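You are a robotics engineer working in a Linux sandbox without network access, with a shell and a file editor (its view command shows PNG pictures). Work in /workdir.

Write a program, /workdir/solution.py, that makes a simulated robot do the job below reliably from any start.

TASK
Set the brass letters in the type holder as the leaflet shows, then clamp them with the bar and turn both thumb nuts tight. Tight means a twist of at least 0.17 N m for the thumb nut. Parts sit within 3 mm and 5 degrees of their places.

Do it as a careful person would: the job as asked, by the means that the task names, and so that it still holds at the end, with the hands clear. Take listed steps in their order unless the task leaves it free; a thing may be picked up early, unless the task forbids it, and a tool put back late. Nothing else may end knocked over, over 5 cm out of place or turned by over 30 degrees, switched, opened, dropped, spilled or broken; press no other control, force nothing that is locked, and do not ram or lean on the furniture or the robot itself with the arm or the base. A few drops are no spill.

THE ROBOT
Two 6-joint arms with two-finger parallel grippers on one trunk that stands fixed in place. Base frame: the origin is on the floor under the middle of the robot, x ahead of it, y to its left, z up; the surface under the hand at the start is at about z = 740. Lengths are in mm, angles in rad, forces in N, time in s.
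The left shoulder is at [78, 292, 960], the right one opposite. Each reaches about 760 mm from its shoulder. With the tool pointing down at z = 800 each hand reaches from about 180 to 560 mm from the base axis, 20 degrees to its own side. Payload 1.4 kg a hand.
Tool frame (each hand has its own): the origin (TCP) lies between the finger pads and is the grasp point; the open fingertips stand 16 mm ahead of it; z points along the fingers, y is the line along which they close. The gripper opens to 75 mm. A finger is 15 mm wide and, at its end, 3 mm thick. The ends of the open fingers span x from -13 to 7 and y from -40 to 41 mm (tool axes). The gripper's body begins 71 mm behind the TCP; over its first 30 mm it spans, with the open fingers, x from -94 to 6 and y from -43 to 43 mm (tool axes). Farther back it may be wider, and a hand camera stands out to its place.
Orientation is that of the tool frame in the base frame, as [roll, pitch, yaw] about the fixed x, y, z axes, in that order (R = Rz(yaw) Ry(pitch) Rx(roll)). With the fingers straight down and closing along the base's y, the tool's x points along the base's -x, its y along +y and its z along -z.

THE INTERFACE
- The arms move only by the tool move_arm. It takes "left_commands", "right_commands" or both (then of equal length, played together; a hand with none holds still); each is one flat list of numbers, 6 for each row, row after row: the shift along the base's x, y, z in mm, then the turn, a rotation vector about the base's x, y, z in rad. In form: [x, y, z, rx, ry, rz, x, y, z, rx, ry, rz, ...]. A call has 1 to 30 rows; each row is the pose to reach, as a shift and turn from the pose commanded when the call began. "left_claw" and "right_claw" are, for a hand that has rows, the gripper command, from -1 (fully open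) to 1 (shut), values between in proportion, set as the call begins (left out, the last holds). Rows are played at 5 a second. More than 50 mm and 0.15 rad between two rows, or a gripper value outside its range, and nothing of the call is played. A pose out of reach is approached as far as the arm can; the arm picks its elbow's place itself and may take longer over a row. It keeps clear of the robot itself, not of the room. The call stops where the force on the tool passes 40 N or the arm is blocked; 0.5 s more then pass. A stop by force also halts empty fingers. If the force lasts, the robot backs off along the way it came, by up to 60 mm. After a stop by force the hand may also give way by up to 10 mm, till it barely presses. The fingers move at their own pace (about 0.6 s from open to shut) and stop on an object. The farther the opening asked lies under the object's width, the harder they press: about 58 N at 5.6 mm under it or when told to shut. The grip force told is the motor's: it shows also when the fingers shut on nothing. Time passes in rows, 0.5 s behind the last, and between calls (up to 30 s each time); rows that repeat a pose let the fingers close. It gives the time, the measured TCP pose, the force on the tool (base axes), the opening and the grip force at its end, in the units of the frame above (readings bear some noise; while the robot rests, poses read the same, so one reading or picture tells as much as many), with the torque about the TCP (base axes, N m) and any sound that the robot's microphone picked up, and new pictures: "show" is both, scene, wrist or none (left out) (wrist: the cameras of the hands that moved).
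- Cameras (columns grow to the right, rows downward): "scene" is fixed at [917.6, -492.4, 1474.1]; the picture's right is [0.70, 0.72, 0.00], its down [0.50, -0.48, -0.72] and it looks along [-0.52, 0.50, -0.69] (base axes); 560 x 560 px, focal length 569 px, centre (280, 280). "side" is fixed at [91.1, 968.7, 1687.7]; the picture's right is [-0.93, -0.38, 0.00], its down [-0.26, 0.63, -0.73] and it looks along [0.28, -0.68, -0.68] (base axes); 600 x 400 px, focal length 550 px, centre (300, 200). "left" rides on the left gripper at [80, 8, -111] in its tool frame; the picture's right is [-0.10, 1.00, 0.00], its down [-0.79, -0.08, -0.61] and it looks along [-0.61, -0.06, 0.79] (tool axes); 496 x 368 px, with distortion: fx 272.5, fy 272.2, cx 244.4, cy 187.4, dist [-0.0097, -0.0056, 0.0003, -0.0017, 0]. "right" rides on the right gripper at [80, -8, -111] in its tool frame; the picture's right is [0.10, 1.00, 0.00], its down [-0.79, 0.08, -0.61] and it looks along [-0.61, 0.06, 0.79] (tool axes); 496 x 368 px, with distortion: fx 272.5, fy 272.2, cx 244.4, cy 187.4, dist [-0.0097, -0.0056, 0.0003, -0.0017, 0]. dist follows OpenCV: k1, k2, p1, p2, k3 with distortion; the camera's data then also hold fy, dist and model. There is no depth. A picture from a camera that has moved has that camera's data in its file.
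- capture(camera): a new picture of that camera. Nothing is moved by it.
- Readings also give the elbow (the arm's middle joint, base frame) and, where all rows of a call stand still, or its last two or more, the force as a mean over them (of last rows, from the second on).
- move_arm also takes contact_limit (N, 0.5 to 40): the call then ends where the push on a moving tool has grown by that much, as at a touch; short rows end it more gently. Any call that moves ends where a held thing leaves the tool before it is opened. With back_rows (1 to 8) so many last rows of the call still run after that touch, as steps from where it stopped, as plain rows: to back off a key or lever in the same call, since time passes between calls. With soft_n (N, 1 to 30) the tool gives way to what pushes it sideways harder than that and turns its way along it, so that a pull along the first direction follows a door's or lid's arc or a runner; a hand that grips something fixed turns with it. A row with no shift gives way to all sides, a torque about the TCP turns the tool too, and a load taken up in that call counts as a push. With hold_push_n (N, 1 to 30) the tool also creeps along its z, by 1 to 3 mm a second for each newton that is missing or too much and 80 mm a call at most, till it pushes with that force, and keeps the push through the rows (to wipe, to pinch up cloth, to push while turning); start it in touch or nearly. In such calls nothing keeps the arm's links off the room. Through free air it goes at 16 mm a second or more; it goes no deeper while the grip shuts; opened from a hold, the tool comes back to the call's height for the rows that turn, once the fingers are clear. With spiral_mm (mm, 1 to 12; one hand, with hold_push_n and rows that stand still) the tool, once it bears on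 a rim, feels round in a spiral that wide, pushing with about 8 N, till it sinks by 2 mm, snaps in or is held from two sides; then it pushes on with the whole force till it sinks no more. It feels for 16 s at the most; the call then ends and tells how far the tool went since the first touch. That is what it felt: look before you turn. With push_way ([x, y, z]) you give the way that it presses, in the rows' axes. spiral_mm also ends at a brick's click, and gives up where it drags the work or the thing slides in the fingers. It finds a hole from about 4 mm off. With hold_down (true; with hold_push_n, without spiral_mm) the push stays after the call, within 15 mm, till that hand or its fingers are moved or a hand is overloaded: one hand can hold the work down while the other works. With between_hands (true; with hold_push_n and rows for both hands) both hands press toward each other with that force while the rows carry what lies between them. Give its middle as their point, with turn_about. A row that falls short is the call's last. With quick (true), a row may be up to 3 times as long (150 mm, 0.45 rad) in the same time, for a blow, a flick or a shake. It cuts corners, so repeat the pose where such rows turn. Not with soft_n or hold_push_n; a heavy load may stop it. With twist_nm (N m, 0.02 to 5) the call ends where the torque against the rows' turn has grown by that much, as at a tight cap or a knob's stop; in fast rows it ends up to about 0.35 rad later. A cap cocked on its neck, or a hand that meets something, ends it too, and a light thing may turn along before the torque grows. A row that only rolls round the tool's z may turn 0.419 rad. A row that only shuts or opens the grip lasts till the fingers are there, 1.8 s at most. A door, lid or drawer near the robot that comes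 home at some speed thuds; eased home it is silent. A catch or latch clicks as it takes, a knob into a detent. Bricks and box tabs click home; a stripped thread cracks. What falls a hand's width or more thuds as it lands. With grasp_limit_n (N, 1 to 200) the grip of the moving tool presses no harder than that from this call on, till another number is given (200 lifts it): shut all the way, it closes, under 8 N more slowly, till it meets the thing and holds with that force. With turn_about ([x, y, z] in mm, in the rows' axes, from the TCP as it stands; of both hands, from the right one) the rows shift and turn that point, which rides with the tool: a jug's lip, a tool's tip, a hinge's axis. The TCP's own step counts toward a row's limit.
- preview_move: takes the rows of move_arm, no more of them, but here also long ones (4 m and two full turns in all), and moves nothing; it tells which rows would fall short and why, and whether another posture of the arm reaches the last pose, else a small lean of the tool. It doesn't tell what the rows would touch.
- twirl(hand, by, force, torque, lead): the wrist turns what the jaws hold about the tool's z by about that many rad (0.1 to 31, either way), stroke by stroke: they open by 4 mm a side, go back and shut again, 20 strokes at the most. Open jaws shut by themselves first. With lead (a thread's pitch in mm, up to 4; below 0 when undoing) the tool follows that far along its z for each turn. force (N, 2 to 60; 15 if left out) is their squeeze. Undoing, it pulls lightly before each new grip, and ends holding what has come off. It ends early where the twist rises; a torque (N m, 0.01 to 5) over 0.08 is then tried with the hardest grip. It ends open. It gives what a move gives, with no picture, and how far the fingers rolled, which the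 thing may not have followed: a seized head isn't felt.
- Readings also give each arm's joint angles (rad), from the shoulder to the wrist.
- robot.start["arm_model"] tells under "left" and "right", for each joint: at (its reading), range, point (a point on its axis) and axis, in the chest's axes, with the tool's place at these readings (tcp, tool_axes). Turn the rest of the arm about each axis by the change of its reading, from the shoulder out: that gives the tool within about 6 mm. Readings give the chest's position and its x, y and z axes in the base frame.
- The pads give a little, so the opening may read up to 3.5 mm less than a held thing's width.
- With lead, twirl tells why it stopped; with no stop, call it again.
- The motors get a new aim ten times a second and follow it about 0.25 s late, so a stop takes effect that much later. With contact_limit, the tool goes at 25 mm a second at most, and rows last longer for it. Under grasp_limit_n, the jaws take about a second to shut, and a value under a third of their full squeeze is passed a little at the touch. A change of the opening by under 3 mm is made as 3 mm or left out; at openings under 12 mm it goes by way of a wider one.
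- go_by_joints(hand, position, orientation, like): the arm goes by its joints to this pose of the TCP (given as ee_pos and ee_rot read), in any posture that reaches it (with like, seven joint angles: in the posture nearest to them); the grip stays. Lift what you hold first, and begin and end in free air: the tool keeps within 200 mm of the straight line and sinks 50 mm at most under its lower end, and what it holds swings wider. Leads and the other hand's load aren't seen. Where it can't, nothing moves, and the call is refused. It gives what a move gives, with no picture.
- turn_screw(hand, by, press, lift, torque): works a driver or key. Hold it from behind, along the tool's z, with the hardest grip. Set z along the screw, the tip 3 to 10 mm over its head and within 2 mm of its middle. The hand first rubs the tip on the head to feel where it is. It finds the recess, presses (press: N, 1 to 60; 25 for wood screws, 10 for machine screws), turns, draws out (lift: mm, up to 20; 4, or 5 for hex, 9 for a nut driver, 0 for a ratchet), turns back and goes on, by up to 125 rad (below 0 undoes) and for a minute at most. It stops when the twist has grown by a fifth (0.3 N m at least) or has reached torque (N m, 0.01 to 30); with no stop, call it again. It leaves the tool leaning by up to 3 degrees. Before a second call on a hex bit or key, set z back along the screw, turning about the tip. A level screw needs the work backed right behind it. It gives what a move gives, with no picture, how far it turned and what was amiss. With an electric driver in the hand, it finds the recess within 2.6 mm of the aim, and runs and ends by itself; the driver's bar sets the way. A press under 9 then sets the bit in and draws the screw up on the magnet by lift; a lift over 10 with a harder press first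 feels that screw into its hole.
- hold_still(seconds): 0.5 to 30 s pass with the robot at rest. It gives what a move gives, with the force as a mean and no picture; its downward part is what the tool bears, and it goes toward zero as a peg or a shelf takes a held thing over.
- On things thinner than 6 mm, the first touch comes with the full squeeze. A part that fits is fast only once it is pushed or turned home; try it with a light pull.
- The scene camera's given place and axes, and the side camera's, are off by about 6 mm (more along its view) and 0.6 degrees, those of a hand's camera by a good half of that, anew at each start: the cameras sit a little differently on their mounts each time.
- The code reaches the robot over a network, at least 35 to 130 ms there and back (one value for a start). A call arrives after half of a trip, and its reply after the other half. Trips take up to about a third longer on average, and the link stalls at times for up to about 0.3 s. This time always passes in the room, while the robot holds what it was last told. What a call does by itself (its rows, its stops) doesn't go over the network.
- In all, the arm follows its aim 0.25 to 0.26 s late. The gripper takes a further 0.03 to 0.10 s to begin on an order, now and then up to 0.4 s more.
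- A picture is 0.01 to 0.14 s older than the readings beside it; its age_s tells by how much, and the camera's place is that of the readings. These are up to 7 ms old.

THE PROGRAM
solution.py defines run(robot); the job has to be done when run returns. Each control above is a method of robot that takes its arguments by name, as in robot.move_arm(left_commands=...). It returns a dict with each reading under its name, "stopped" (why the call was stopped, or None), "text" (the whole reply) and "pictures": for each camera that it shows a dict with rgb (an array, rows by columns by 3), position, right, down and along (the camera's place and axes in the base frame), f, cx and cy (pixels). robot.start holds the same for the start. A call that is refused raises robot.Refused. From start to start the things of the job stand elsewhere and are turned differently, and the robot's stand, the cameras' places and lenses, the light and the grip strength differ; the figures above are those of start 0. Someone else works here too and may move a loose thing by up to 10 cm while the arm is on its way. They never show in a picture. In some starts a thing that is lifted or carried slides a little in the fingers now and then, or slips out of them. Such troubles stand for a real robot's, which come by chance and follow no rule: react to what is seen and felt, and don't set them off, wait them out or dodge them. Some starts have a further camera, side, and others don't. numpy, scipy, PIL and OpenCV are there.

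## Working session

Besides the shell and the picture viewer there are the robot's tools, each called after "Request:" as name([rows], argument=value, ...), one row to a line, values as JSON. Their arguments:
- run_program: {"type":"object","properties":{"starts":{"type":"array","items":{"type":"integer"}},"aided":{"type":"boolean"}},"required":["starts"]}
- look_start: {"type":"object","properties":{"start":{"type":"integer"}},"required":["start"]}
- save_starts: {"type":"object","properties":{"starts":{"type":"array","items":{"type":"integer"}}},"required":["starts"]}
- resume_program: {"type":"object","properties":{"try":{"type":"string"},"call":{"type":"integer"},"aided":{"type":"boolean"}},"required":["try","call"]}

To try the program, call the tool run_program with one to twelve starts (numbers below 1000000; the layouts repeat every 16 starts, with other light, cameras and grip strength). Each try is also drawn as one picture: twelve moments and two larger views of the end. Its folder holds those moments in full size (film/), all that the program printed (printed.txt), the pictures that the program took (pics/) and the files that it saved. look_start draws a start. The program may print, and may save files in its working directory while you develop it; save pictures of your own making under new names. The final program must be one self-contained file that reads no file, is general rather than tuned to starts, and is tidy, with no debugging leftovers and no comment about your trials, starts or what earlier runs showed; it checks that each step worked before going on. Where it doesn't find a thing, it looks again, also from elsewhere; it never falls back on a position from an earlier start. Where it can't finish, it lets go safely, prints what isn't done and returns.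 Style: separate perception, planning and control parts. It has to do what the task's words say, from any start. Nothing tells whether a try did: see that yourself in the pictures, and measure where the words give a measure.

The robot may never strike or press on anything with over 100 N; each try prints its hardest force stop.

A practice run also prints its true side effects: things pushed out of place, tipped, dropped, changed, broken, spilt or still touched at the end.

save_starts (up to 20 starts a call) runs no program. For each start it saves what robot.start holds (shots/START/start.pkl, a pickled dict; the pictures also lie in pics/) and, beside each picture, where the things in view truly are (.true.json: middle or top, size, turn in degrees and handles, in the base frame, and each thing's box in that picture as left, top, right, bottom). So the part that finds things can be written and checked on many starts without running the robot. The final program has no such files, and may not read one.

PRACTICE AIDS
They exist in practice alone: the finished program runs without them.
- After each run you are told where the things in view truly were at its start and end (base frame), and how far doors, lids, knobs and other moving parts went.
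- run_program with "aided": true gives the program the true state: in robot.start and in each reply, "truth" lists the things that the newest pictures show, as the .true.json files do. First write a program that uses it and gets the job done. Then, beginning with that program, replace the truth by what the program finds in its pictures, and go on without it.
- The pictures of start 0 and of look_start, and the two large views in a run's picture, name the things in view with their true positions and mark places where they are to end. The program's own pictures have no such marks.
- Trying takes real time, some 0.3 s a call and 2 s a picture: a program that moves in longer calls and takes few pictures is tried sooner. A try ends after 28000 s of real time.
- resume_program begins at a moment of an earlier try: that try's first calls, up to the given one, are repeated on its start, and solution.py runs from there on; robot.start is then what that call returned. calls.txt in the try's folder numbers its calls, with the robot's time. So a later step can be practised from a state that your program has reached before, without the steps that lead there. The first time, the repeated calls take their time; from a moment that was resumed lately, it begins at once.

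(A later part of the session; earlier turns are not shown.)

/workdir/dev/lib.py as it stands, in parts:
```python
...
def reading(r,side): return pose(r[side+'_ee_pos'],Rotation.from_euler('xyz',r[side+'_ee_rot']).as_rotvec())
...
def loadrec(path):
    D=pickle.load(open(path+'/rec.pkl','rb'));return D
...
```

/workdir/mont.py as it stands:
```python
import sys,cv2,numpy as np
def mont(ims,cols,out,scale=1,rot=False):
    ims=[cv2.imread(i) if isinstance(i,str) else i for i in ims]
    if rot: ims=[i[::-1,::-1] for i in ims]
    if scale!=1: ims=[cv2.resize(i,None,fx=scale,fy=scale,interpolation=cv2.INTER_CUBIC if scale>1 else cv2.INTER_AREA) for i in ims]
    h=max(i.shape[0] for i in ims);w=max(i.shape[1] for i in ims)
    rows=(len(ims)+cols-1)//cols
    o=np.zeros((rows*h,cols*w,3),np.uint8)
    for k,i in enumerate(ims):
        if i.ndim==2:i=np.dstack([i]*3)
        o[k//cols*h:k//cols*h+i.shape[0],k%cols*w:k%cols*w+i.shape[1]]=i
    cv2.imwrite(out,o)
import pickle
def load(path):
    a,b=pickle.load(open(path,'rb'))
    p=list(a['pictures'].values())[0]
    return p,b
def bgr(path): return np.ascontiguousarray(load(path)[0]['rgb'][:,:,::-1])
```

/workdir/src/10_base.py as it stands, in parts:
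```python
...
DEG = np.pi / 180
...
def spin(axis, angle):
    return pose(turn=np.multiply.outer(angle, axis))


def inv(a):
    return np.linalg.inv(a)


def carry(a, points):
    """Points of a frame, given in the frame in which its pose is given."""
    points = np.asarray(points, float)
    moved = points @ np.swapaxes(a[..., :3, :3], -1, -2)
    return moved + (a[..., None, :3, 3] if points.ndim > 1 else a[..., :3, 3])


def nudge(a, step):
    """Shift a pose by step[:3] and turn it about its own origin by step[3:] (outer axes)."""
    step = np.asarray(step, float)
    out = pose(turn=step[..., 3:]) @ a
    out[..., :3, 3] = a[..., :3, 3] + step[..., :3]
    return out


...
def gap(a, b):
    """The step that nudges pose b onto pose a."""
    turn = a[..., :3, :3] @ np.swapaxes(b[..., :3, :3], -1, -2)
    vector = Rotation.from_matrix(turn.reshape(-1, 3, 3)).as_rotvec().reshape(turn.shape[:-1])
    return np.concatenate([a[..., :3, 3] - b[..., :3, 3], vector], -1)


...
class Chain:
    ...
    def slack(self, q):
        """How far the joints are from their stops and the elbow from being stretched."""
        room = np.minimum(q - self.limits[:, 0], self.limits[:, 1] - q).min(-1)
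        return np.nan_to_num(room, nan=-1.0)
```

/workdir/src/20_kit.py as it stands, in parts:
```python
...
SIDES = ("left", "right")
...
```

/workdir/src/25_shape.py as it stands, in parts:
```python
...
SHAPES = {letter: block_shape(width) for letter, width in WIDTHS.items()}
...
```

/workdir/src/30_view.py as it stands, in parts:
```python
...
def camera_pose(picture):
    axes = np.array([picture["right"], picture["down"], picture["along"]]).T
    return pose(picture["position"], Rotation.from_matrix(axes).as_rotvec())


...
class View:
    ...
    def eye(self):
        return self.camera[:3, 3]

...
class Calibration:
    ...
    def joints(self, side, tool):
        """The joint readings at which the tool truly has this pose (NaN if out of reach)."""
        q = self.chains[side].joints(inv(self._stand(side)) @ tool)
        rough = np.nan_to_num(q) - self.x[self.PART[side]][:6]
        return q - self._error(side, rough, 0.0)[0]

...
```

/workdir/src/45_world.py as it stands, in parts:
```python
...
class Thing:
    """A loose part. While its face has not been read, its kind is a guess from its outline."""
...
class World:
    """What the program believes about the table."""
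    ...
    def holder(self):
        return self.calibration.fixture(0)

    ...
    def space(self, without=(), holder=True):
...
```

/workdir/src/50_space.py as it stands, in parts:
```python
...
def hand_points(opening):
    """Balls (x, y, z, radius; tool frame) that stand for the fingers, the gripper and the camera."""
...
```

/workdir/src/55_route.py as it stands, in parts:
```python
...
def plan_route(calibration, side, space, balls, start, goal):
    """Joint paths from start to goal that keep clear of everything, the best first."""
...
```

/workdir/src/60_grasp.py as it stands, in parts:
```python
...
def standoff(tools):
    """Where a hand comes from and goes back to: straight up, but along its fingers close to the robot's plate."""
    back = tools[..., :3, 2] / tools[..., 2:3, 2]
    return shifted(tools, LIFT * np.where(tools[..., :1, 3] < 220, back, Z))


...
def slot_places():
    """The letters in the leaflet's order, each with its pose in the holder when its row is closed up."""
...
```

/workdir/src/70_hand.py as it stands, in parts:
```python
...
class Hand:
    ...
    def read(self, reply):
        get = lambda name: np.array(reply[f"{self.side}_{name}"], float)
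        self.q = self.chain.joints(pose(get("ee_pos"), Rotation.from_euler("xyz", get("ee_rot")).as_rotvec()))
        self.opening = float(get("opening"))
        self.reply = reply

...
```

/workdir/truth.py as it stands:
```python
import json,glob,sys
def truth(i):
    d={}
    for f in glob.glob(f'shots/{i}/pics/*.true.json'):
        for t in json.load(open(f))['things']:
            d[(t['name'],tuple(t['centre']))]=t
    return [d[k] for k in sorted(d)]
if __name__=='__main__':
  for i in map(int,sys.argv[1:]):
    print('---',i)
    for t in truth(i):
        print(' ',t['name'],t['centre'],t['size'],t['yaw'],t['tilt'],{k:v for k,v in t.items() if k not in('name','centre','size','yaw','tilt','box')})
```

```bash
cd /workdir && cat src/50_space.py src/55_route.py src/60_grasp.py src/85_work.py dev/rec.py e3.py dev/lib.py
```

```text
# ======================================================================================
# Planning: free space
# ======================================================================================

CRUISE = TABLE + 62  # above this height nothing loose stands on the table


def box(place, low, high):
    """A box given by its extent in a frame: pose of its middle and half sizes."""
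    low, high = np.array(low, float), np.array(high, float)
    return place @ pose((low + high) / 2), (high - low) / 2


def corners(solid):
    return carry(solid[0], grid([-1, 1], [-1, 1], [-1, 1]) * solid[1])


def depth_in(points, solid):
    """Signed distance of points from a box."""
    over = abs((points - solid[0][:3, 3]) @ solid[0][:3, :3]) - solid[1]
    return norm(np.maximum(over, 0)) + np.minimum(over.max(-1), 0)


def hand_points(opening):
    """Balls (x, y, z, radius; tool frame) that stand for the fingers, the gripper and the camera."""
    balls = []
    for z in (15, 12, 9, 6, 3, 0, -5, -10, -22, -36, -50, -62):
        far, thick = np.interp(z, *FLARE) + 1, np.interp(z, (-62, -36, -10, 15), (30, 15, 8, 2))
        xs = np.linspace(6, far, int((6 - far) / 14) + 2)
        for y in {opening / 2 + 1, opening / 2 + thick - 1}:
            balls.append(grid(xs, [-y, y], [z], [1 if z > -20 else 3]))
    balls.append(grid(np.linspace(-86, -2, 5), np.linspace(-36, 36, 4), [-80], [10]))
    balls.append(grid([-44], [0], [-115, -145, -175], [33]))
    balls.append(grid(np.linspace(0, 66, 5), [0], [-126], [9]))
    balls.append([[87, 0, -120, 22]])
    return np.vstack(balls)


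class Space:
    """The obstacles round the hands, as boxes."""

    def __init__(self, solids):
        self.solids = list(solids)

    def distances(self, tools, balls, up_to=30.0):
        """For each tool pose, the distance of each of these balls from the nearest obstacle."""
        tools = np.asarray(tools)
        points = carry(tools.reshape(-1, 4, 4), balls[:, :3]).reshape(-1, 3)
        radius = np.tile(balls[:, 3], len(points) // len(balls))
        least = np.minimum(points[:, 2] - TABLE - radius, up_to)
        low = np.flatnonzero(points[:, 2] - radius < CRUISE + up_to)
        for solid in self.solids:
            span = corners(solid)
            near = low if span[:, 2].max() < CRUISE else np.arange(len(points))
            for axis in range(3):
                apart = abs(points[near, axis] - solid[0][axis, 3]) - radius[near]
                near = near[apart < np.ptp(span[:, axis]) / 2 + up_to]
            least[near] = np.minimum(least[near], depth_in(points[near], solid) - radius[near])
        return least.reshape(*tools.shape[:-2], len(balls))

    def clearance(self, tools, balls):
        return self.distances(tools, balls).min(-1)

    def room(self, tools, opening):
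        """The clearance of a hand at work; its body is to keep farther off than its fingertips."""
        balls = hand_points(opening)
        return (self.distances(tools, balls, 18.0) - 6.0 * (balls[:, 2] < -15)).min(-1)


def robot_solids(chains):
    """The plate that carries the arms, and the arms' feet."""
    solids = [box(np.eye(4), (-150, -440, 794), (157, 440, 859))]
    for chain in chains.values():
        for turn in (0, 45 * DEG):
            solids.append(box(pose(chain.base, turn * Z), (-48, -48, -100), (48, 48, 120)))
    return solids


def leaflet_solids(holder):
    """The leaflet stands behind the holder and leans away from it."""
    return [box(holder @ pose((146, 0, 0), 30 * DEG * Y), (0, -255, -20), (200, 180, 320))]


def joint_line(a, b, step=0.085):
    """Joint path from a to b that starts and ends gently."""
    count = int(np.max(abs(b - a) * [1.3, 1.3, 1.1, 0.8, 0.8, 0.7]) / step * 1.3) + 3
    t = np.arange(1, count + 1) / count
    return a + np.outer(0.4 * t + 0.6 * t * t * (3 - 2 * t), b - a)


def plan_route(calibration, side, space, balls, start, goal):
    """Joint paths from start to goal that keep clear of everything, the best first."""
    chain = calibration.chains[side]
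    ends = calibration.tool(side, np.array([start, goal]))
    ways = [[]]
    for shift in ((0, 0, 35), (0, 0, 80), (45, 0, 30), (80, 0, 70)):
        lifted = calibration.joints(side, shifted(ends, shift))
        lifted = [q for q in lifted if chain.slack(q) > 0.03]
        ways += [[q] for q in lifted] + [lifted]
    for azimuth in (start[0], (start[0] + goal[0]) / 2, goal[0]):
        middle = np.array([azimuth, 0.15, 1.65, 1.15, 0, (start[5] + goal[5]) / 2])
        ways += [way[:1] + [middle] + way[1:] for way in ways[:13:3]]
    needed = min(14.0, space.clearance(ends, balls).min() - 0.5)
    for way in ways:
        stops = [start, *way, goal]
        path = np.vstack([joint_line(a, b) for a, b in zip(stops, stops[1:])])
        tools = calibration.tool(side, path)
        from_ends = norm(tools[:, None, :3, 3] - ends[:, :3, 3]).min(1)
        if (space.clearance(tools, balls) >= np.minimum(needed + 0.2 * from_ends, 16.0)).all():
            yield path


def plan_vantage(calibration, side, space, balls, q, target, distance, sight=-Z, yaw=None):
    """Joint angles from which the camera sees a target well, looking along `sight` if it can; best first."""
    chain, mount = calibration.chains[side], calibration.mount(side)
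    yaws, pitches, rolls = (grid(np.arange(-180, 180, 15), np.arange(-45, 46, 10), np.arange(-45, 46, 15)) * DEG).T
    tools = pointing_down((0, 0, 0), yaws, pitches) @ spin(X, rolls)
    ray = unit(np.array([-0.33, 0, 1]))
    tools[:, :3, 3] = target - tools[:, :3, :3] @ (mount[:3, 3] + distance * ray)
    joints = calibration.joints(side, tools)
    cost = np.arccos(np.clip(tools[:, :3, :3] @ ray @ sight, -1, 1)) + 0.06 * np.nan_to_num(norm(joints - q))
    if yaw is not None:
        cost += 0.5 * abs(np.angle(np.exp(1j * (yaws - yaw))))
    order = [k for k in np.argsort(cost) if chain.slack(joints[k]) > 0.1 and joints[k, 2] > 0.55][:150]
    if not order:
        return []
    low = (carry(tools[order], balls[:, :3])[..., 2] - balls[:, 3]).min(1)
    beam = np.c_[mount[:3, 3] + np.outer(np.arange(20, distance - 45, 10), ray), np.zeros(len(np.arange(20, distance - 45, 10)))]
    clear = (space.clearance(tools[order], balls) > 15) & (space.clearance(tools[order], beam) > 6)
    return joints[order][clear & (low > CRUISE - 8)]


# ======================================================================================
# Planning: grasps, and putting a part down on the way to take it anew
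# ======================================================================================

LIFT = 46.0  # parts are approached and left straight upward, by this much
TIPPED = 15 * DEG  # a block let go at this tilt falls flat
MARGINS = ((2.5, 12.0), (0.0, 8.0))  # clearance, and opening beyond the part's width: as a rule, and at a pinch


@lru_cache(maxsize=None)
def grasps_of(kind):
    """Ways to hold a part: tool poses in its frame, the widths between the pads, and their costs."""
    if kind == "nut":
        frames = [(pose(6 * Z, yaw * DEG * Z), 2 * NUT_RADIUS) for yaw in range(0, 180, 15)]
    elif kind == "bar":
        frames = [(pose(3 * Z, np.pi / 2 * Z), 2 * BAR_HALF[0])]
    else:
        frames = [(pose(19 * Z, np.pi / 2 * Z), BODY_DEPTH), (pose(18 * Z), WIDTHS[kind]),
                  (pose(TYPE_HEIGHT / 2 * Z, np.pi / 2 * X), TYPE_HEIGHT)]
    ranges = (range(-180, 180, 10), (-5, 0, 5), (-4, 0)) if kind in WIDTHS else (range(-30, 31, 10), [0], [0])
    flip, pitch, aside, deeper = grid((0, np.pi), *ranges).T
    ways = pointing_down(0 * Z, flip, pitch * DEG) @ pose(np.c_[aside, 0 * aside, deeper - TIP])
    tools = np.concatenate([frame @ ways for frame, _ in frames])
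    widths = np.repeat([width for _, width in frames], len(ways))
    if kind not in WIDTHS:
        return tools, widths, 0 * widths
    pad = grid(np.arange(-24, 7, 2), [0], np.arange(-11, 16, 2))
    pad = carry(tools, pad[pad[:, 0] > np.interp(pad[:, 2], *FLARE)])
    area = 4 * np.any([((pad > low) & (pad < high)).all(-1) for low, high in SHAPES[kind].boxes], 0).sum(1)
    on_foot = ((pad[..., 2] < FOOT_HEIGHT + 3) & (abs(pad[..., 1]) < WIDTHS[kind] / 2 + 3)).any(1)
    keep = (area > 60) & ~(on_foot & (abs(tools[:, 0, 1]) > 0.5))
    return tools[keep], widths[keep], (45 / area[keep]) ** 2 + 0.15 * abs(tools[keep, 2, 1])


def strain(calibration, side, tools):
    """How awkward tool poses are for an arm; infinite where it cannot take them."""
    q = calibration.joints(side, tools)
    slack = calibration.chains[side].slack(q)
    stretch = np.nan_to_num(q[..., 2]) - 0.24
    cost = 0.4 * np.exp(-np.maximum(slack, 0) / 0.12) + 0.6 * np.exp(-np.maximum(stretch - 0.2, 0) / 0.2)
    return np.where((slack > 0.07) & (stretch > 0.24), cost, np.inf)


def standoff(tools):
    """Where a hand comes from and goes back to: straight up, but along its fingers close to the robot's plate."""
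    back = tools[..., :3, 2] / tools[..., 2:3, 2]
    return shifted(tools, LIFT * np.where(tools[..., :1, 3] < 220, back, Z))


def grasp_costs(world, thing, places, least, play, ways=None):
    """The cost of each grasp with each arm, for a part at each of these poses."""
    grasps, widths = (ways or grasps_of(thing.kind))[:2]
    space, walls = world.space([thing]), Space(robot_solids(world.chains))
    tools = np.asarray(places)[:, None] @ grasps
    costs = np.full((len(tools), len(SIDES), len(grasps)), np.inf)
    at, which = np.nonzero(tools[..., 2, 2] < -np.cos(57 * DEG))
    tools = np.array([tools[at, which], standoff(tools[at, which])])
    strains = np.array([strain(world.calibration, side, tools).max(0) for side in SIDES]).T
    for width in set(widths):
        some = (widths[which] == width) & np.isfinite(strains).any(1)
        if some.any():
            low, high = tools[:, some]
            room = np.minimum(space.room(low, width + play), walls.room(high, width + play))
            cost = 0.5 * np.exp(-np.maximum(room, 0) / 3) + 0.25 * np.arccos(np.minimum(-low[:, 2, 2], 1)) ** 2
            costs[at[some], :, which[some]] = strains[some] + np.where(room > least, cost, np.inf)[:, None]
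    return costs


def free_spots(world, thing):
    """Points on the table or a tray with room round them, near each arm and between both."""
    spots = grid(np.arange(255, 480, 20), np.arange(-420, 421, 20), [TABLE])
    spots = spots[carry(inv(world.holder), spots)[:, 0] > -195]
    room = np.full(len(spots), 90.0)
    for index, half in enumerate((HOLDER_HALF, TRAY_HALF, TRAY_HALF)):
        depth = depth_in(spots, box(world.calibration.fixture(index), (*np.negative(half), -200), (*half, 200)))
        room = np.minimum(room, abs(depth) + 20 if index else depth)
        spots[depth < 0, 2] = FELT
    for solid in world.space([thing]).solids:
        if TABLE + 12 < corners(solid)[:, 2].max() < CRUISE:
            room = np.minimum(room, depth_in(spots + 8 * Z, solid))
    chosen = []
    for anchor in ((300, 0), (340, 0), (350, 200), (350, -200)):
        apart = np.min([norm(spots - spot) for spot in chosen + [0 * Z]], 0)
        merit = np.where((room > 45) & (apart > 50), room - 0.3 * norm(spots[:, :2] - anchor), -np.inf)
        if np.isfinite(merit.max()):
            chosen.append(spots[np.argmax(merit)])
    return chosen


def stopovers(world, thing):
    """Poses in which a part can be let go on its way; one that is turned over may fall the last bit."""
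    rest = int(np.argmax(RESTS[:, 2, :3] @ thing.pose[2, :3]))
    if thing.kind == "nut" or rest == 0:
        rests = RESTS[:1]
    elif rest == 5:
        rests = pose(turn=[(np.pi / 2 + TIPPED) * X, (LEAN + TIPPED) * Y, np.pi * X])
    else:
        rests = np.array([RESTS[rest], spin(unit(gap(RESTS[rest], RESTS[0])[3:]), TIPPED), RESTS[0]])
    turns = (spin(Z, np.arange(0, 360, 360 if thing.kind == "nut" else 20) * DEG)[:, None] @ rests).reshape(-1, 4, 4)
    return np.reshape([resting(thing.kind, turns, spot, spot[2]) for spot in free_spots(world, thing)], (-1, 4, 4))


@dataclass
class Move:
    """One pick and place, and the cost of the whole way of which it is the first step."""

    thing: Thing
    side: str
    grasp: np.ndarray
    width: float
    play: float
    target: np.ndarray
    last: bool
    cost: float


def plan_move(world, thing, goals, goal_costs):
    """The first move of the cheapest way to bring a part to one of its goal poses; None if there is none."""
    grasps, widths, effort = grasps_of(thing.kind)
    for penalty, (least, play) in enumerate(MARGINS):
        taking = grasp_costs(world, thing, [thing.pose], least, play)[0] + 1 + effort + penalty
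        for side, grasp in thing.barred:
            taking[SIDES.index(side), norm(gap(grasps, grasp)[:, 3:]) < 5 * DEG] = np.inf
        places, ending = goals, goal_costs
        if np.isfinite(taking.min()) and (taking + ending).min() > 2.6 + penalty and thing.kind != "bar":
            stops = stopovers(world, thing)
            costs = grasp_costs(world, thing, stops, least + 1, play)
            places = np.concatenate([goals, stops])
            for _ in range(3):
                onward = (costs + 1 + effort + ending.min(0)).min((1, 2))
                ending = np.concatenate([goal_costs, costs + onward[:, None, None]])
        total = taking + ending
        place, arm, k = np.unravel_index(np.argmin(total), total.shape)
        if np.isfinite(total.min()):
            return Move(thing, SIDES[arm], grasps[k], widths[k], play, places[place], place < len(goals), total.min())
    return None


def plan_aside(world, side, thing, hold, width):
    """Poses in which a held part can be put down out of the way, the best first."""
    stops = stopovers(world, thing)
    costs = grasp_costs(world, thing, stops, 0.5, 8.0, (inv(hold)[None], np.array([width])))[:, SIDES.index(side), 0]
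    costs = costs + 1 - stops[:, 2, 2] + norm(stops[:, :3, 3] - thing.middle) / 1000
    return [stops[k] for k in np.argsort(costs)[:4] if np.isfinite(costs[k])]


def slot_places():
    """The letters in the leaflet's order, each with its pose in the holder when its row is closed up."""
    places = []
    for word, side, half in ROWS:
        ends = np.cumsum([WIDTHS[letter] for letter in word]) - half
        x = side * (SLOT_INNER + SLOT_OUTER) / 2
        places += [(letter, pose((x, end - WIDTHS[letter] / 2, FLOOR))) for letter, end in zip(word, ends)]
    return places


def plan_letter(world, thing, place):
    """The next move toward setting a block in its slot, held so that the fingers stay off its neighbours."""
    goals = world.holder @ place @ spin(Z, np.array([0, np.pi][:1 + (thing.kind in "OI")]))
    costs = grasp_costs(world, thing, goals, 1.2, 0.0)
    costs[..., abs(grasps_of(thing.kind)[0][:, 0, 1]) < 0.5] = np.inf
    return plan_move(world, thing, goals, costs)
# ======================================================================================
# Control: handling the parts
# ======================================================================================


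class Worker(Scout):
    """Takes parts up and sets them down. A held part is not among the world's things."""

    def pick(self, move):
        hand, thing, kind = self.hands[move.side], move.thing, move.thing.kind
        planned = thing.pose
        thing.barred.append((move.side, move.grasp))
        self.travel_to(hand, standoff(planned @ move.grasp), move.width + move.play)
        view = self.look(hand)
        change = gap(thing.pose, planned)
        if thing not in self.world.things or thing.kind != kind or norm(change[:3]) > 9 or norm(change[3:]) > 12 * DEG:
            thing.barred.pop()
            raise Interrupted(f"the {kind} is not as it was")
        place = self.world.pinpoint(view, thing)
        goal = place @ move.grasp
        if self.world.space([thing]).room(thing.pose @ move.grasp, move.width + move.play) < -1.5:
            raise Interrupted(f"something is in the way at the {kind}")
        above = nudge(goal, 0.55 * gap(standoff(goal), goal))
        if not hand.reaches(hand.line([above, goal])):
            raise Interrupted(f"the {move.side} arm cannot get at the {kind}")
        hand.arrive(above, 3.0)
        hand.go(goal, 7.0)
        if norm(gap(goal, hand.tool)[:3]) > 2.5:
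            hand.press(goal, 0 * Z, 6)
        offset = gap(inv(hand.tool) @ place, inv(move.grasp)) * (1, 0, 1, 0, 1, 0)
        hand.grip(0)
        if not -3.5 < hand.opening - move.width < 1.5:
            raise Interrupted(f"the {move.side} hand did not get hold of the {kind}")
        hand.held, hand.hold, hand.width = thing, nudge(inv(move.grasp), offset), move.width
        self.world.things.remove(thing)
        thing.barred = []
        hand.go(standoff(hand.tool))

    def let_go(self, hand):
        thing = hand.held
        thing.pose, hand.held = hand.tool @ hand.hold, None
        thing.grain, thing.views, thing.looks = 9.0, [], 0
        self.world.things.append(thing)
        hand.relax()
        hand.grip(hand.width + 9)
        hand.go(standoff(hand.tool))

    def bring(self, hand, target):
        """Carry the held part over a pose, and see how it sits in the fingers."""
        self.travel_to(hand, standoff(target @ inv(hand.hold)))
        return self.look(hand)

    def put(self, hand, target):
        """Set the held part down on a level top."""
        thing = hand.held
        self.bring(hand, target)
        goal = target @ inv(hand.hold)
        if self.world.space().room(goal, hand.width + 9) < -1.5 or self.world.crowded(target, thing.kind):
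            raise Interrupted("the place to put it down is not free")
        hand.go(shifted(goal, 8 * Z))
        hand.go(shifted(goal, -2.5 * Z), 4.0, free=False)
        self.let_go(hand)
        thing.pose = self.world.settled(thing)
        self.look(hand)

    def seat(self, hand, goal, last):
        """Set the held block in its slot, one edge of its foot first, and slide it up to its neighbour."""
        thing, axes, depth = hand.held, self.world.holder[:3, :3], RAIL - FLOOR
        at = lambda x, y, z, tilt=0, away=0: nudge(goal, np.r_[axes @ (x, y, z), axes @ (-away * DEG, -tilt * DEG, 0)]) @ inv(hand.hold)
        where = lambda: gap(hand.tool @ hand.hold, goal)[:3] @ axes
        self.bring(hand, nudge(goal, np.r_[axes @ (1, 5, 0), axes @ (0, -10 * DEG, 0)]))
        NOTE('brought',hand,goal)
        y, away, push = (0.0, 3, axes @ (0, -2, 0)) if last else (4.5, 0, 0 * Z)
        hand.arrive(at(1.0, 5, depth + 7, 10, away), 1.5)
        NOTE('hover',hand,goal)
        self.look(hand, False)
        NOTE('seen',hand,goal)
        if last:
            hand.go(at(1.0, 0, depth + 6, 10, away), 3.0, axes @ (0, -3, 0), False)
            hand.press(at(1.0, 0, depth + 6, 10, away), axes @ (0, -3, 0))
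            NOTE('touch',hand,goal)
        hand.go(at(1.0, y, depth, 10, away), 3.0, push, False)
        NOTE('edge',hand,goal)
        hand.go([at(-1.5, y, depth - 1, 10, away), at(-1.0, y, 2, 3, away / 2)], 2.5, push, False)
        NOTE('in',hand,goal)
        for k in range(2):
            if where()[2] > 5:
                hand.press(at(-1.0, y, 2, 3, away / 2), push, 12, 1.55)
                NOTE('shake',hand,goal)
        if where()[2] > 5:
            raise Interrupted(f"the {thing.kind} does not go into its slot")
        hand.go(at(0, -1, 2.5), 3.0, axes @ (0, -3, 0), False)
        NOTE('slid',hand,goal)
        hand.press(at(0, 0, 0), axes @ (0, -3, -2))
        NOTE('pressed',hand,goal)
        self.let_go(hand)
        view = self.look(hand)
        NOTE('final',hand,goal,thing,view)

    def recover(self):
        """After a mishap: get clear of things, put down what is still held, and see where it went."""
        for hand in [self.hands[side] for side in self.out]:
            if hand.held and hand.opening < hand.width - 4.5:
                hand.held = None
            if not hand.held:
                hand.grip(min(max(hand.opening, hand.width) + 9, OPEN))
            if hand.tool[2, 3] < CRUISE:
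                hand.go(standoff(hand.tool))
            hand.find_aim()
            self.look(hand)
            if hand.held:
                for target in plan_aside(self.world, hand.side, hand.held, hand.hold, hand.width):
                    self.put(hand, target)
                    break


# ---- dev only
import pickle,time,traceback
np.set_printoptions(precision=1,suppress=True,linewidth=190)
REC=[];TAG=[''];W=[]
_pic=Hand.picture
def _picture(self):
    p=_pic(self);REC.append(dict(side=self.side,pic={k:v for k,v in p.items() if k!='rgb'},png=cv2.imencode('.png',p['rgb'])[1],q=self.q.copy(),lash=self.lash.copy(),opening=self.opening,tag=TAG[0],t=self.reply['clock'],
      held=self.held and (self.held.kind,self.hold.copy()),things=[(t.kind,t.pose.copy(),t.read,t.done,t.grain) for t in W[0].world.things] if W else []));return p
Hand.picture=_picture
_loc=Calibration.locate
def _locate(self,view,*a,**k):
    n=_loc(self,view,*a,**k);REC[-1].update(camera=view.camera,tool=view.tool,n=n,x=self.x.copy());return n
Calibration.locate=_locate
_init=Scout.__init__
def _i(self,robot):
    _init(self,robot);W[:]=[self]
Scout.__init__=_i
def clock():return max(h.reply['clock'] for h in W[0].hands.values())
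def NOTE(tag,hand,goal,thing=None,view=None):
    A=W[0].world.holder[:3,:3];p=thing.pose if thing else hand.tool@hand.hold;g=gap(p,goal)
    print('     %-8s'%tag,g[:3]@A,g[3:]@A/DEG,'F',np.array(hand.reply[hand.side+'_force']),'op',hand.opening,(thing.seen==W[0].world.views,gap(W[0].world.pinpoint(view,thing),goal)[:3]@A) if thing else '')
_look=Scout.look
def _l(self,hand,*a,**k):
    h0=hand.hold;t0=hand.tool;v=_look(self,hand,*a,**k)
    if VERBOSE[0]:
        s='   look #%d %s t%.0f n%d jump %s'%(len(REC)-1,hand.side[0],clock(),v.support,gap(hand.tool,t0)[:3])
        if hand.held:s+=' held '+('%s f%.2f o%.2f'%(gap(hand.hold,h0)*[1,1,1,57,57,57],v.held.face,v.held.outline) if v.held else 'UNSEEN')
        print(s)
    return v
Scout.look=_l
VERBOSE=[False]
def things():
    return ' '.join('%s%s(%d,%d,%d%s)'%(t.kind,'' if t.read else '?',*t.middle.round(),'' if t.upright else ' t%.0f'%(np.arccos(np.clip(t.pose[2,2],-1,1))/DEG)) for t in W[0].world.things if not t.done)
def dump(w):
    cal={k:v for k,v in w.calibration.__dict__.items() if k!='chains'}
    pickle.dump(dict(start=dict(w.robot.start),rec=REC,cal=cal),open('rec.pkl','wb'))
def run(robot):
    w=Worker(robot);t0=time.time()
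    try:
        w.survey();print('survey',clock(),time.time()-t0,w.calibration.x[60:],[h.stickiness for h in w.hands.values()]);print(things());VERBOSE[0]=True
        for n,(letter,place) in enumerate(slot_places()[:4]):
            for attempt in range(6):
                try:
                    P=[plan_letter(w.world,t,place) for t in w.world.things if t.kind==letter and t.read and not t.done];P=[p for p in P if p]
                    if not P:print(letter,'no plan');break
                    m=min(P,key=lambda m:m.cost);h=w.hands[m.side];TAG[0]=letter
                    print(letter,m.side,m.last,'cost %.1f'%m.cost,'w',m.width,'from',m.thing.middle,'to',m.target[:3,3],'t%.0f'%clock())
                    w.pick(m);print('     opening',h.opening)
                    if m.last:
                        w.seat(h,m.target,False);m.thing.done=True;break
                    w.put(h,m.target)
                except Interrupted as e:
                    print('  !!',e);w.recover()
        print(things())
    except Exception:traceback.print_exc()
    finally:
        print(clock(),time.time()-t0);dump(w)
import glob,pickle,sys,time
import numpy as np
np.set_printoptions(precision=2,suppress=True,linewidth=190)
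for f in sorted(glob.glob('/workdir/src/[1-8]*.py')): exec(compile(open(f).read(),f,'exec'))
sys.path.insert(0,'/workdir')
from mont import mont
def reading(r,side): return pose(r[side+'_ee_pos'],Rotation.from_euler('xyz',r[side+'_ee_rot']).as_rotvec())
def canvas(v,S=2): return cv2.resize(np.clip(v.rgb[:,:,::-1],0,255).astype(np.uint8),None,fx=S,fy=S,interpolation=cv2.INTER_CUBIC)
def dots(im,px,S=2,col=(0,255,0)):
    for p in np.round((px+.5)*S-.5).astype(int):
        if 0<=p[0]<im.shape[1] and 0<=p[1]<im.shape[0]: im[p[1],p[0]]=col
    return im
def edgeof(im,mask,S=2,col=(255,0,255)):
    m=cv2.resize(mask.astype(np.uint8),None,fx=S,fy=S,interpolation=cv2.INTER_NEAREST);im[cv2.dilate(m,None)!=m]=col;return im
def loadrec(path):
    D=pickle.load(open(path+'/rec.pkl','rb'));return D
def mkview(r):
    return View(dict(r['pic'],rgb=cv2.imdecode(r['png'],1)),r['side'],r['opening'])
from truth import truth
GOOD=['runs/015_start0','runs/015_start15','runs/015_start5','runs/015_start2','runs/015_start11','runs/014_start13']
def dataset(path):
    """views with their located cameras, truth (my frame), world"""
    D=loadrec(path);w=World(D['start']);w.calibration.__dict__.update({k:v for k,v in D['cal'].items() if k!='chains'});cal=w.calibration
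    V=[]
    # relocate with the final calibration
    saved=cal.records;x=cal.x.copy();cov=cal.cov.copy();cal.solve=lambda:None
    for r in D['rec']:
        cal.records={s:[0]*20 for s in SIDES}
        v=mkview(r);v.support=cal.locate(v,r['q'],r['lash']);v.tag=r['tag'];v.raw=cv2.imdecode(r['png'],1);V.append(v)
    T=truth(int(path.split('start')[1])%16);H=[t for t in T if 'holder' in t['name']][0]
    M=w.holder@pose((-H['centre'][0],-H['centre'][1],-740));out=[]
    for t in T:
        if 'letter' in t['name']:
            out.append(dict(letter=t['name'].split()[1].upper(),centre=carry(M,t['centre']),tilt=t['tilt'],yaw=(t['yaw']+90)*DEG+heading(M[:3,0]),foot=t['foot_top_z'][0]))
    return w,V,out
def quickset(path):
    D=loadrec(path);S=pickle.load(open(path+'/ds.pkl','rb'));w=World(D['start']);w.calibration.__dict__.update({k:v for k,v in D['cal'].items() if k!='chains'});V=[]
    for r,(c,t,n,tag) in zip(D['rec'],S['views']):
        v=mkview(r);w.calibration.foresee(v,r['q'],r['lash']);v.camera,v.tool,v.support,v.tag=c,t,n,tag;V.append(v)
    return w,V,S['T']
def crop(v,p,draws=(),S=3,R=40):
    im=canvas(v,S)
    for px,col in draws:dots(im,px,S,col)
    c=(v.project(p)+.5)*S-.5
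    return np.ascontiguousarray(cv2.getRectSubPix(im,(2*R*S,2*R*S),tuple(map(float,np.round(c)+.5)))[::-1,::-1])
```

```bash
cd /workdir && cat > g1.py <<'EOF'
exec(open('dev/lib.py').read())
D=pickle.load(open('runs/007_start1/data.pkl','rb'))
start,L=D[0],D[1]
print(type(start),list(L[0].keys()),list(L[0]['r'].keys()))
w=World(start)
for e in L[::4]:
    s=e['side'];t=reading(e['r'],s);c=camera_pose(e['pic'])
    m=inv(t)@c
    print(s,t[:3,3],gap(m,w.calibration.mounts[s])*[1,1,1,57,57,57], gap(c,t@w.calibration.mounts[s])[:3])
print(w.calibration.mounts)
EOF
OMP_NUM_THREADS=1 python g1.py; cat runs/017_start3/printed.txt | head -70
```

```text
<class 'dict'> ['side', 'pic', 'r', 'qc', 'q0', 'dith'] ['stopped', 'text', 'clock', 'left_ee_pos', 'left_ee_rot', 'left_force', 'left_mean force', 'left_ft_torque', 'left_opening', 'left_grip_force', 'left_joint angles', 'left_elbow', 'right_ee_pos', 'right_ee_rot', 'right_force', 'right_mean force', 'right_ft_torque', 'right_opening', 'right_grip_force', 'right_joint angles', 'right_elbow', 'chest position', 'chest axes']
left [376.2   4.8 832.6] [ 0.37 -2.07  0.15 -0.09  0.08 -0.07] [-2.    0.65 -0.13]
left [345.2 -54.6 908.3] [ 0.15  0.11  0.08 -0.07 -0.07  0.  ] [-0.16  0.09 -0.09]
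left [360.   52.6 820.6] [ 0.32 -2.01 -0.47 -0.14  0.06  0.03] [-2.03  0.43  0.29]
left [349.5  70.4 849.6] [ 0.13 -1.7  -0.13 -0.15  0.02  0.05] [-1.7  -0.08  0.02]
left [316.6 -85.5 852.9] [ 0.64 -0.53  0.13 -0.07 -0.02  0.09] [-0.71 -0.29 -0.32]
left [329.3 317.1 823. ] [ 0.64 -0.77 -0.1  -0.13 -0.01 -0.01] [-0.91 -0.41 -0.16]
left [373.8 219.6 877.3] [ 0.52 -0.95 -0.04 -0.11  0.04  0.04] [-1.07 -0.15 -0.05]
left [299.8 302.  853.3] [-1.17  0.15  0.68  0.03 -0.01  0.03] [ 0.29  1.16 -0.64]
left [286.2 191.1 858.6] [-0.32  0.06  0.21 -0.04 -0.11  0.01] [ 0.16  0.26 -0.23]
right [335.9 -54.9 831.1] [-0.13 -0.47 -0.02 -0.14 -0.03 -0.02] [ 0.15 -0.46  0.06]
right [ 351.9 -124.4  860.3] [-0.44 -0.38 -0.03  0.   -0.09  0.09] [ 0.56 -0.12  0.11]
right [359.5 -13.2 828.9] [-0.06 -0.14  0.28 -0.03 -0.1   0.01] [ 0.13 -0.12 -0.27]
right [ 366.5 -104.3  854.4] [ 0.03 -0.87 -0.1   0.12 -0.06 -0.07] [ 0.84 -0.23  0.09]
right [385.3 -74.6 813.9] [ 0.02 -1.25  0.19  0.12 -0.01 -0.04] [ 1.23  0.19 -0.22]
right [ 405.  -423.7  836.6] [ 0.56 -0.24  0.04 -0.07 -0.01 -0.03] [-0.59  0.16 -0.  ]
right [ 301.9 -263.2  823.5] [ 0.35 -0.06  0.07 -0.07 -0.05  0.08] [-0.3   0.04 -0.2 ]
right [ 447.1 -298.2  821.8] [-0.34 -0.88  0.06  0.02 -0.03 -0.02] [ 0.93 -0.09 -0.06]
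right [ 438.4 -311.6  871. ] [ 0.53 -0.47  0.01 -0.11  0.03  0.01] [-0.65  0.25 -0.13]
{'left': array([[  -0.1 ,   -0.79,   -0.61,   80.85],
       [   1.  ,   -0.08,   -0.06,    8.88],
       [   0.  ,   -0.61,    0.79, -111.49],
       [   0.  ,    0.  ,    0.  ,    1.  ]]), 'right': array([[   0.1 ,   -0.79,   -0.61,   79.95],
       [   1.  ,    0.08,    0.06,   -7.16],
       [   0.  ,   -0.61,    0.79, -111.78],
       [   0.  ,    0.  ,    0.  ,    1.  ]])}
survey 183.4 151.35267972946167 [ 376.7  -15.8   -0.   314.7  273.8   -0.   339.7 -305.4   -0. ] [array([1.2, 1.2, 1.3, 1.3, 1.2, 1.4]), array([1.2, 1.1, 1.1, 1.2, 1.2, 1.2])]
L(283,209,763) I?(306,121,750 t96) F(348,209,763) A(303,258,763) R(399,216,763) A(282,324,763) E(450,248,763) E(375,352,763) O(425,316,763) E(544,244,755) P(217,274,763) L(210,226,763) bar(338,-381,759) R(375,-231,763) nut(250,-301,753) nut(459,-309,763) R(242,-444,755) T(181,-299,755) V(181,-249,755)
O left True cost 1.2 w 18.0 from [424.7 316.3 762.8] to [395.8 -75.9 746. ] t183
   look #37 l t195 n48 jump [-1.6 -1.  -0. ]
     opening 17.2
  !! the left arm finds no way there
   look #38 l t206 n46 jump [-2.2 -1.2 -0.1] held [-1.2  0.2  1.2 -0.1 -0.1  0.2] f0.96 o0.83
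   look #39 l t215 n89 jump [-0.2 -2.3 -0.4] held [ 0.1 -0.  -0.1 -0.1 -0.1 -0. ] f0.88 o0.86
   look #40 l t224 n67 jump [ 1.1 -2.1 -0.1]
O left True cost 1.2 w 18.0 from [372.3 280.  762.8] to [395.8 -75.9 746. ] t224
   look #41 l t227 n74 jump [ 0.4 -2.1 -0.3]
     opening 17.2
   look #42 l t240 n181 jump [ 0.3 -2.4  0.5] held [ 0.8  0.   1.6 -0.2  0.5  0.1] f0.84 o0.91
     brought  [ 0.3  4.7 45.9] [  0.5 -10.1   0.4] F [-0.7  0.1 -0.7] op 17.2 
     hover    [ 1.1  6.3 15.5] [ 0.2 -9.9  0.4] F [ 0.7 -0.7 -0.6] op 17.2 
   look #43 l t248 n170 jump [ 1.4 -2.6  1.2] held [ 0.3  0.2 -0.9 -0.3 -0.6  0. ] f0.85 o0.84
     seen     [ 2.7  4.2 17.5] [ -0.6 -10.3   0.5] F [ 0.7 -0.7 -0.6] op 17.2 
     edge     [-0.7  7.   8.5] [ 0.2 -9.7  0.2] F [-1.7  1.5 -2.4] op 17.2 
     in       [-1.4  4.6  3.7] [-0.1 -3.5 -0.1] F [-0.7  0.1 -1.7] op 17.2 
     slid     [-2.5 -2.   4.9] [-0.  -0.4 -0.2] F [-1.3  3.4 -1.8] op 17.2 
     pressed  [-3.6 -1.8  0.3] [-0.2  0.2 -0.2] F [0.6 1.7 0.4] op 17.2 
   look #44 l t263 n187 jump [ 2.6 -1.3  0.6]
     final    [-0.  -1.7  0. ] [ 0. -0. -1.] F [-1.7  0.6 -1. ] op 27.2 (True, array([ 0.1, -1. ,  0.7]))
R right True cost 1.2 w 18.0 from [ 374.5 -230.7  762.8] to [396.3 -55.4 746. ] t263
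   look #45 r t275 n125 jump [-1.   1.6  0.8]
     opening 17.2
   look #46 r t287 n151 jump [-1.   1.7 -0.2] held [ 0.6 -0.2 -0.3  0.  -0.5 -0.3] f0.95 o0.80
     brought  [-1.4  5.5 44.9] [ 0.3 -9.7  0.3] F [-0.7 -0.8 -1.3] op 17.2 
     hover    [ 1.8  5.5 17.7] [-0.  -9.8 -0.2] F [-0.4 -0.5 -1.1] op 17.2 
   look #47 r t289 n142 jump [-0.3  0.9  1. ] held [ 0.1 -0.  -0.1  0.   0.1 -0.1] f0.95 o0.29
     seen     [ 1.5  6.2 18.9] [-0.2 -9.9 -0.2] F [-0.4 -0.5 -1.1] op 17.2 
     edge     [ 2.8  5.9 11.5] [  0.1 -10.1  -0.2] F [ 0.6  0.9 -0.3] op 17.2 
     in       [1.4 6.9 3.9] [ 0.1 -3.7  0.3] F [-0.5 -0.5 -1. ] op 17.2 
     slid     [ 1.2 -1.8  3.9] [-0.6 -0.1 -0.2] F [ 0.3  2.3 -0.4] op 17.2 
     pressed  [ 1.1 -1.7  0.6] [-0.6  0.  -0.1] F [1.2 2.9 1.7] op 17.2 
   look #48 r t304 n165 jump [-0.7  0.6  0.1]
     final    [ 1.1 -1.7  0.6] [-0.6  0.  -0.1] F [ 1.4  0.3 -0.7] op 27.2 (False, array([ 1.1, -1.7,  0.6]))
R right True cost 1.2 w 18.0 from [ 242.3 -443.9  754.8] to [396.7 -35.4 746. ] t304
   look #49 r t313 n38 jump [-0.5  1.  -0.8]
     opening 17.2
   look #50 r t329 n157 jump [0.2 0.7 0. ] held [ 1.3 -0.2 -0.4 -0.  -0.7 -0.1] f0.96 o0.78
     brought  [ 0.5  5.9 47.1] [ 0.9 -9.8 -0.6] F [ 0.3  1.1 -0.4] op 17.2 
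     hover    [-0.4  5.3 15.7] [-0.1 -9.9 -0. ] F [-0.1  0.3 -1.5] op 17.2 
   look #51 r t337 n146 jump [-1.8  1.8  1.2] held [-0.1 -0.   0.1  0.  -0.  -0.1] f0.94 o0.31
     seen     [-2.2  7.1 16.8] [-0.  -9.9  0.4] F [-0.1  0.3 -1.5] op 17.2 
     edge     [-1.  5. 13.] [-0.1 -9.7  0.2] F [-0.7 -0.3  1.3] op 17.2 
     in       [-0.3  6.3 11.4] [-0.1 -3.1 -0.1] F [-0.5 -0.7  2.6] op 17.2 
     shake    [ 0.1  6.3 11.6] [ 0.1 -3.3 -0.1] F [-0.2 -0.9  3. ] op 17.2 
     shake    [ 0.1  6.5 11.6] [ 0.3 -3.4 -0. ] F [-0.3  0.   2.5] op 17.2 
  !! the R does not go into its slot
   look #52 r t351 n189 jump [-0.6  0.8 -0.2] held [-0.   0.  -0.1  0.1 -0.   0.1] f0.99 o0.81
   look #53 r t354 n212 jump [-0.5  0.1  1.6] held [ 0.4  0.1 -0.6 -0.1  0.3  0.2] f0.92 o0.91
   look #54 r t363 n201 jump [-1.2  0.9  0.3]
R left True cost 1.2 w 18.0 from [398.9 215.6 762.8] to [396.7 -35.4 746. ] t363
   look #55 l t378 n59 jump [-0.7 -0.6  0.1]
     opening 17.2
   look #56 l t393 n180 jump [-0.3 -3.  -0.2] held [-1.9 -0.2  1.8  0.2  0.1 -0.2] f0.93 o0.50
     brought  [-1.1  2.  45.4] [-0.  -9.7  0.2] F [-0.4  1.1 -1.3] op 17.2 
     hover    [-0.4  6.5 15.9] [ 0.2 -9.8 -0.2] F [-0.9  0.4 -1.1] op 17.2 
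   look #57 l t401 n176 jump [ 1.7 -2.5  0.9] held [ 0.3 -0.1  0.   0.1  0.6  0.1] f0.91 o0.97
     seen     [ 1.4  4.2 16.7] [ 0.7 -9.9 -0.1] F [-0.9  0.4 -1.1] op 17.2 
     edge     [ 0.5  3.1 12.7] [ -0.2 -10.3  -0.2] F [-0.5  0.9 -0.1] op 17.2 
     in       [-1.3  3.   3.9] [-0.4 -3.6 -0.3] F [-0.8  0.7 -1.8] op 17.2 
     slid     [-2.3 -3.4  4.8] [-0.1 -0.3 -0.2] F [-1.2  3.4 -1.4] op 17.2 
     pressed  [-3.  -3.3 -1.3] [-0.1  0.2 -0.1] F [ 0.   2.1 -0.1] op 17.2 
   look #58 l t416 n196 jump [ 1.9 -1.8  0.2]
     final    [ 0.  -1.5  0. ] [-0.   0.  -0.6] F [-0.7  1.  -0.5] op 27.2 (True, array([-0.1, -1.9, -0.5]))
A left True cost 1.2 w 18.0 from [303.6 257.6 762.8] to [397.1 -14.9 746. ] t416
   look #59 l t425 n121 jump [ 0.2 -0.6 -0.3]
     opening 17.2
```

```bash
cd /workdir && cat > g1.py <<'EOF'
exec(open('dev/lib.py').read())
D=pickle.load(open('runs/007_start1/data.pkl','rb'))
start,L=D[0],D[1]
w=World(start)
for s in SIDES:
    E=[e for e in L if e['side']==s]
    T=np.array([reading(e['r'],s) for e in E]);C=np.array([camera_pose(e['pic']) for e in E])
    A=np.concatenate([np.c_[t[:3,:3],np.eye(3)] for t in T]);b=(C[:,:3,3]-T[:,:3,3]).ravel()
    x=np.linalg.lstsq(A,b,rcond=None)[0];print(s,x,(A@x-b).reshape(-1,3).std(0),abs(A@x-b).max())
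    g=gap(inv(T)@C,w.calibration.mounts[s])[:,3:]/DEG;print(g.mean(0),g.std(0))
EOF
OMP_NUM_THREADS=1 python g1.py; grep -rn "capture" runs/017_start3/calls.txt | head -3
```

```text
left [  80.37    7.83 -110.95   -0.87    0.96    0.27] [0.16 0.22 0.17] 0.5704136347311959
[-0.08 -0.    0.03] [0.06 0.06 0.04]
right [  80.45   -7.89 -110.9     0.25    0.42    0.94] [0.17 0.22 0.16] 0.5179370696967069
[ 0.   -0.05  0.01] [0.07 0.05 0.05]
7:7 17.4 s capture
10:10 20.6 s capture
13:13 24.3 s capture
```

```bash
cd /workdir && cat > g2.py <<'EOF'
exec(open('dev/lib.py').read())
D=loadrec('runs/017_start3');w=World(D['start']);w.calibration.__dict__.update({k:v for k,v in D['cal'].items() if k!='chains'});cal=w.calibration
for n in (38,42):
    r=D['rec'][n];w.things=[Thing(k,p,rd) for k,p,rd,dn,g in r['things']]
    kind,hold=r['held'];print(n,r['q']/DEG,gap(hold,np.eye(4)))
    axes=w.holder[:3,:3]
    for flip in (0,np.pi):
        goal=w.holder@slot_places()[0][1]@spin(Z,flip)
        tool=standoff(nudge(goal,np.r_[axes@(1,5,0),axes@(0,-10*DEG,0)])@inv(hold))
        q=cal.joints('left',tool);print(flip,q/DEG,w.chains['left'].slack(q))
        if w.chains['left'].slack(q)>0:
            pts=carry(hold,SHAPES[kind].points[::5]);balls=np.vstack([hand_points(17.2),np.c_[pts,np.zeros(len(pts))]])
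            R=list(plan_route(cal,'left',w.space(),balls,r['q'],q));print(len(R),[len(x) for x in R])
print(w.chains['left'].limits/DEG)
EOF
OMP_NUM_THREADS=1 python g2.py; sed -n '/^1[0-9][0-9]:/p' runs/017_start3/calls.txt | sed -n '20,60p'
```

```text
38 [  0.65  29.28 102.44  52.78 -20.62 -95.7 ] [ 7.67 -0.   32.84 -2.03 -2.03  0.36]
0 [-47.51  42.93  80.73  36.55   6.04  43.26] 0.8978867302809767
27 [32, 32, 36, 34, 34, 40, 36, 37, 45, 42, 46, 60, 34, 42, 46, 49, 65, 30, 38, 43, 47, 65, 34, 42, 47, 51, 69]
3.141592653589793 [ -50.5    61.57   44.98   84.76  -20.45 -143.13] -0.4385663314764101
42 [-47.51  42.28  81.42  36.41   5.92  42.83] [ 5.63 -0.   34.06 -2.03 -2.03  0.36]
0 [-47.31  42.5   81.39  36.34   6.12  43.44] 0.9016423853898711
28 [3, 8, 8, 11, 12, 12, 15, 16, 16, 19, 30, 30, 33, 28, 34, 38, 48, 68, 28, 34, 38, 48, 68, 28, 34, 38, 48, 68]
3.141592653589793 [ -50.68   62.36   43.34   85.68  -20.42 -143.32] -0.44196984498160585
[[-126.05  126.05]
 [ -88.    118.  ]
 [   2.    175.  ]
 [ -88.     88.  ]
 [ -88.     88.  ]
 [-118.    118.  ]]
```

```bash
cd /workdir && grep -n "" runs/017_start3/calls.txt | awk -F: '{print $2 $3}' | awk '$2>190 && $2<226' | head -50; ls runs/017_start3; grep -c preview runs/017_start3/calls.txt; grep -h "row" runs/01*/printed.txt | sort | uniq -c | sort -rn | head
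```

```text
120 194.8 s move_arm
121 194.9 s capture
122 195.2 s preview_move
123 196.8 s move_arm
124 199.2 s move_arm
125 201.2 s move_arm
126 203.2 s move_arm
127 204.4 s move_arm
128 206.3 s move_arm
129 206.5 s preview_move
130 206.6 s preview_move
131 206.6 s preview_move
132 206.7 s preview_move
133 206.8 s capture
134 207.1 s preview_move
135 211.2 s move_arm
136 215.4 s move_arm
137 215.5 s capture
138 218.4 s move_arm
139 220.2 s move_arm
140 221.2 s move_arm
141 222.2 s move_arm
142 224.2 s move_arm
143 224.3 s capture
144 225.1 s preview_move
calls.txt
film
film.png
pics
printed.txt
rec.pkl
solution.py
64
      1 dict_keys(['stopped', 'text', 'every row is in reach', 'pictures'])
      1 (250, -300, 0, 0) right hand would fall short: row 20 (row 20: the arm would meet the robot's body; short by 4.0 mm and 0.0 rad; no clear posture reaches the last pose from here; it does with the tool turned by [-0.192, 0.192, 0.0] rad about the base axes)
      1 (250, -130, 0, 30) every row is in reach
      1 (230, -300, 0, 0) right hand would fall short: row 20 (row 20: the arm would meet the robot's body; short by 4.0 mm and 0.0 rad; no clear posture reaches the last pose from here; it does with the tool turned by [-0.192, 0.192, 0.0] rad about the base axes)
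      1 (230, -100, 0, 0) right hand would fall short: row 20 (row 20: the arm would meet the robot's body; short by 4.0 mm and 0.0 rad; no clear posture reaches the last pose from here; it does with the tool turned by [-0.192, 0.192, 0.0] rad about the base axes)
      1 (200, -550, 0, 0) every row is in reach
      1 (200, -450, 0, 0) every row is in reach
      1 (200, -300, 0, 0) right hand would fall short: row 4, 5, 6, 7, 8, 9, 10, 11, 12, 13, 14, 15, 16, 17, 18, 19, 20 (row 4: the arm would meet the robot's body; short by 4.0 mm and 0.0 rad; no clear posture reaches the last pose from here; it does with the tool turned by [-0.192, 0.192, 0.0] rad about the base axes)
      1 (200, -100, 0, 90) right hand would fall short: row 8, 9, 10, 11, 12, 13, 14, 15, 16, 17, 18, 19, 20 (row 8: the arm would meet the robot's body; short by 6.0 mm and 0.0 rad; no clear posture reaches the last pose from here; it does with the tool turned by [0.0, 0.524, 0.0] rad about the base axes)
      1 (200, -100, 0, 0) right hand would fall short: row 20 (row 20: the arm would meet the robot's body; short by 4.0 mm and 0.0 rad; no clear posture reaches the last pose from here; it does with the tool turned by [-0.192, 0.192, 0.0] rad about the base axes)
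```

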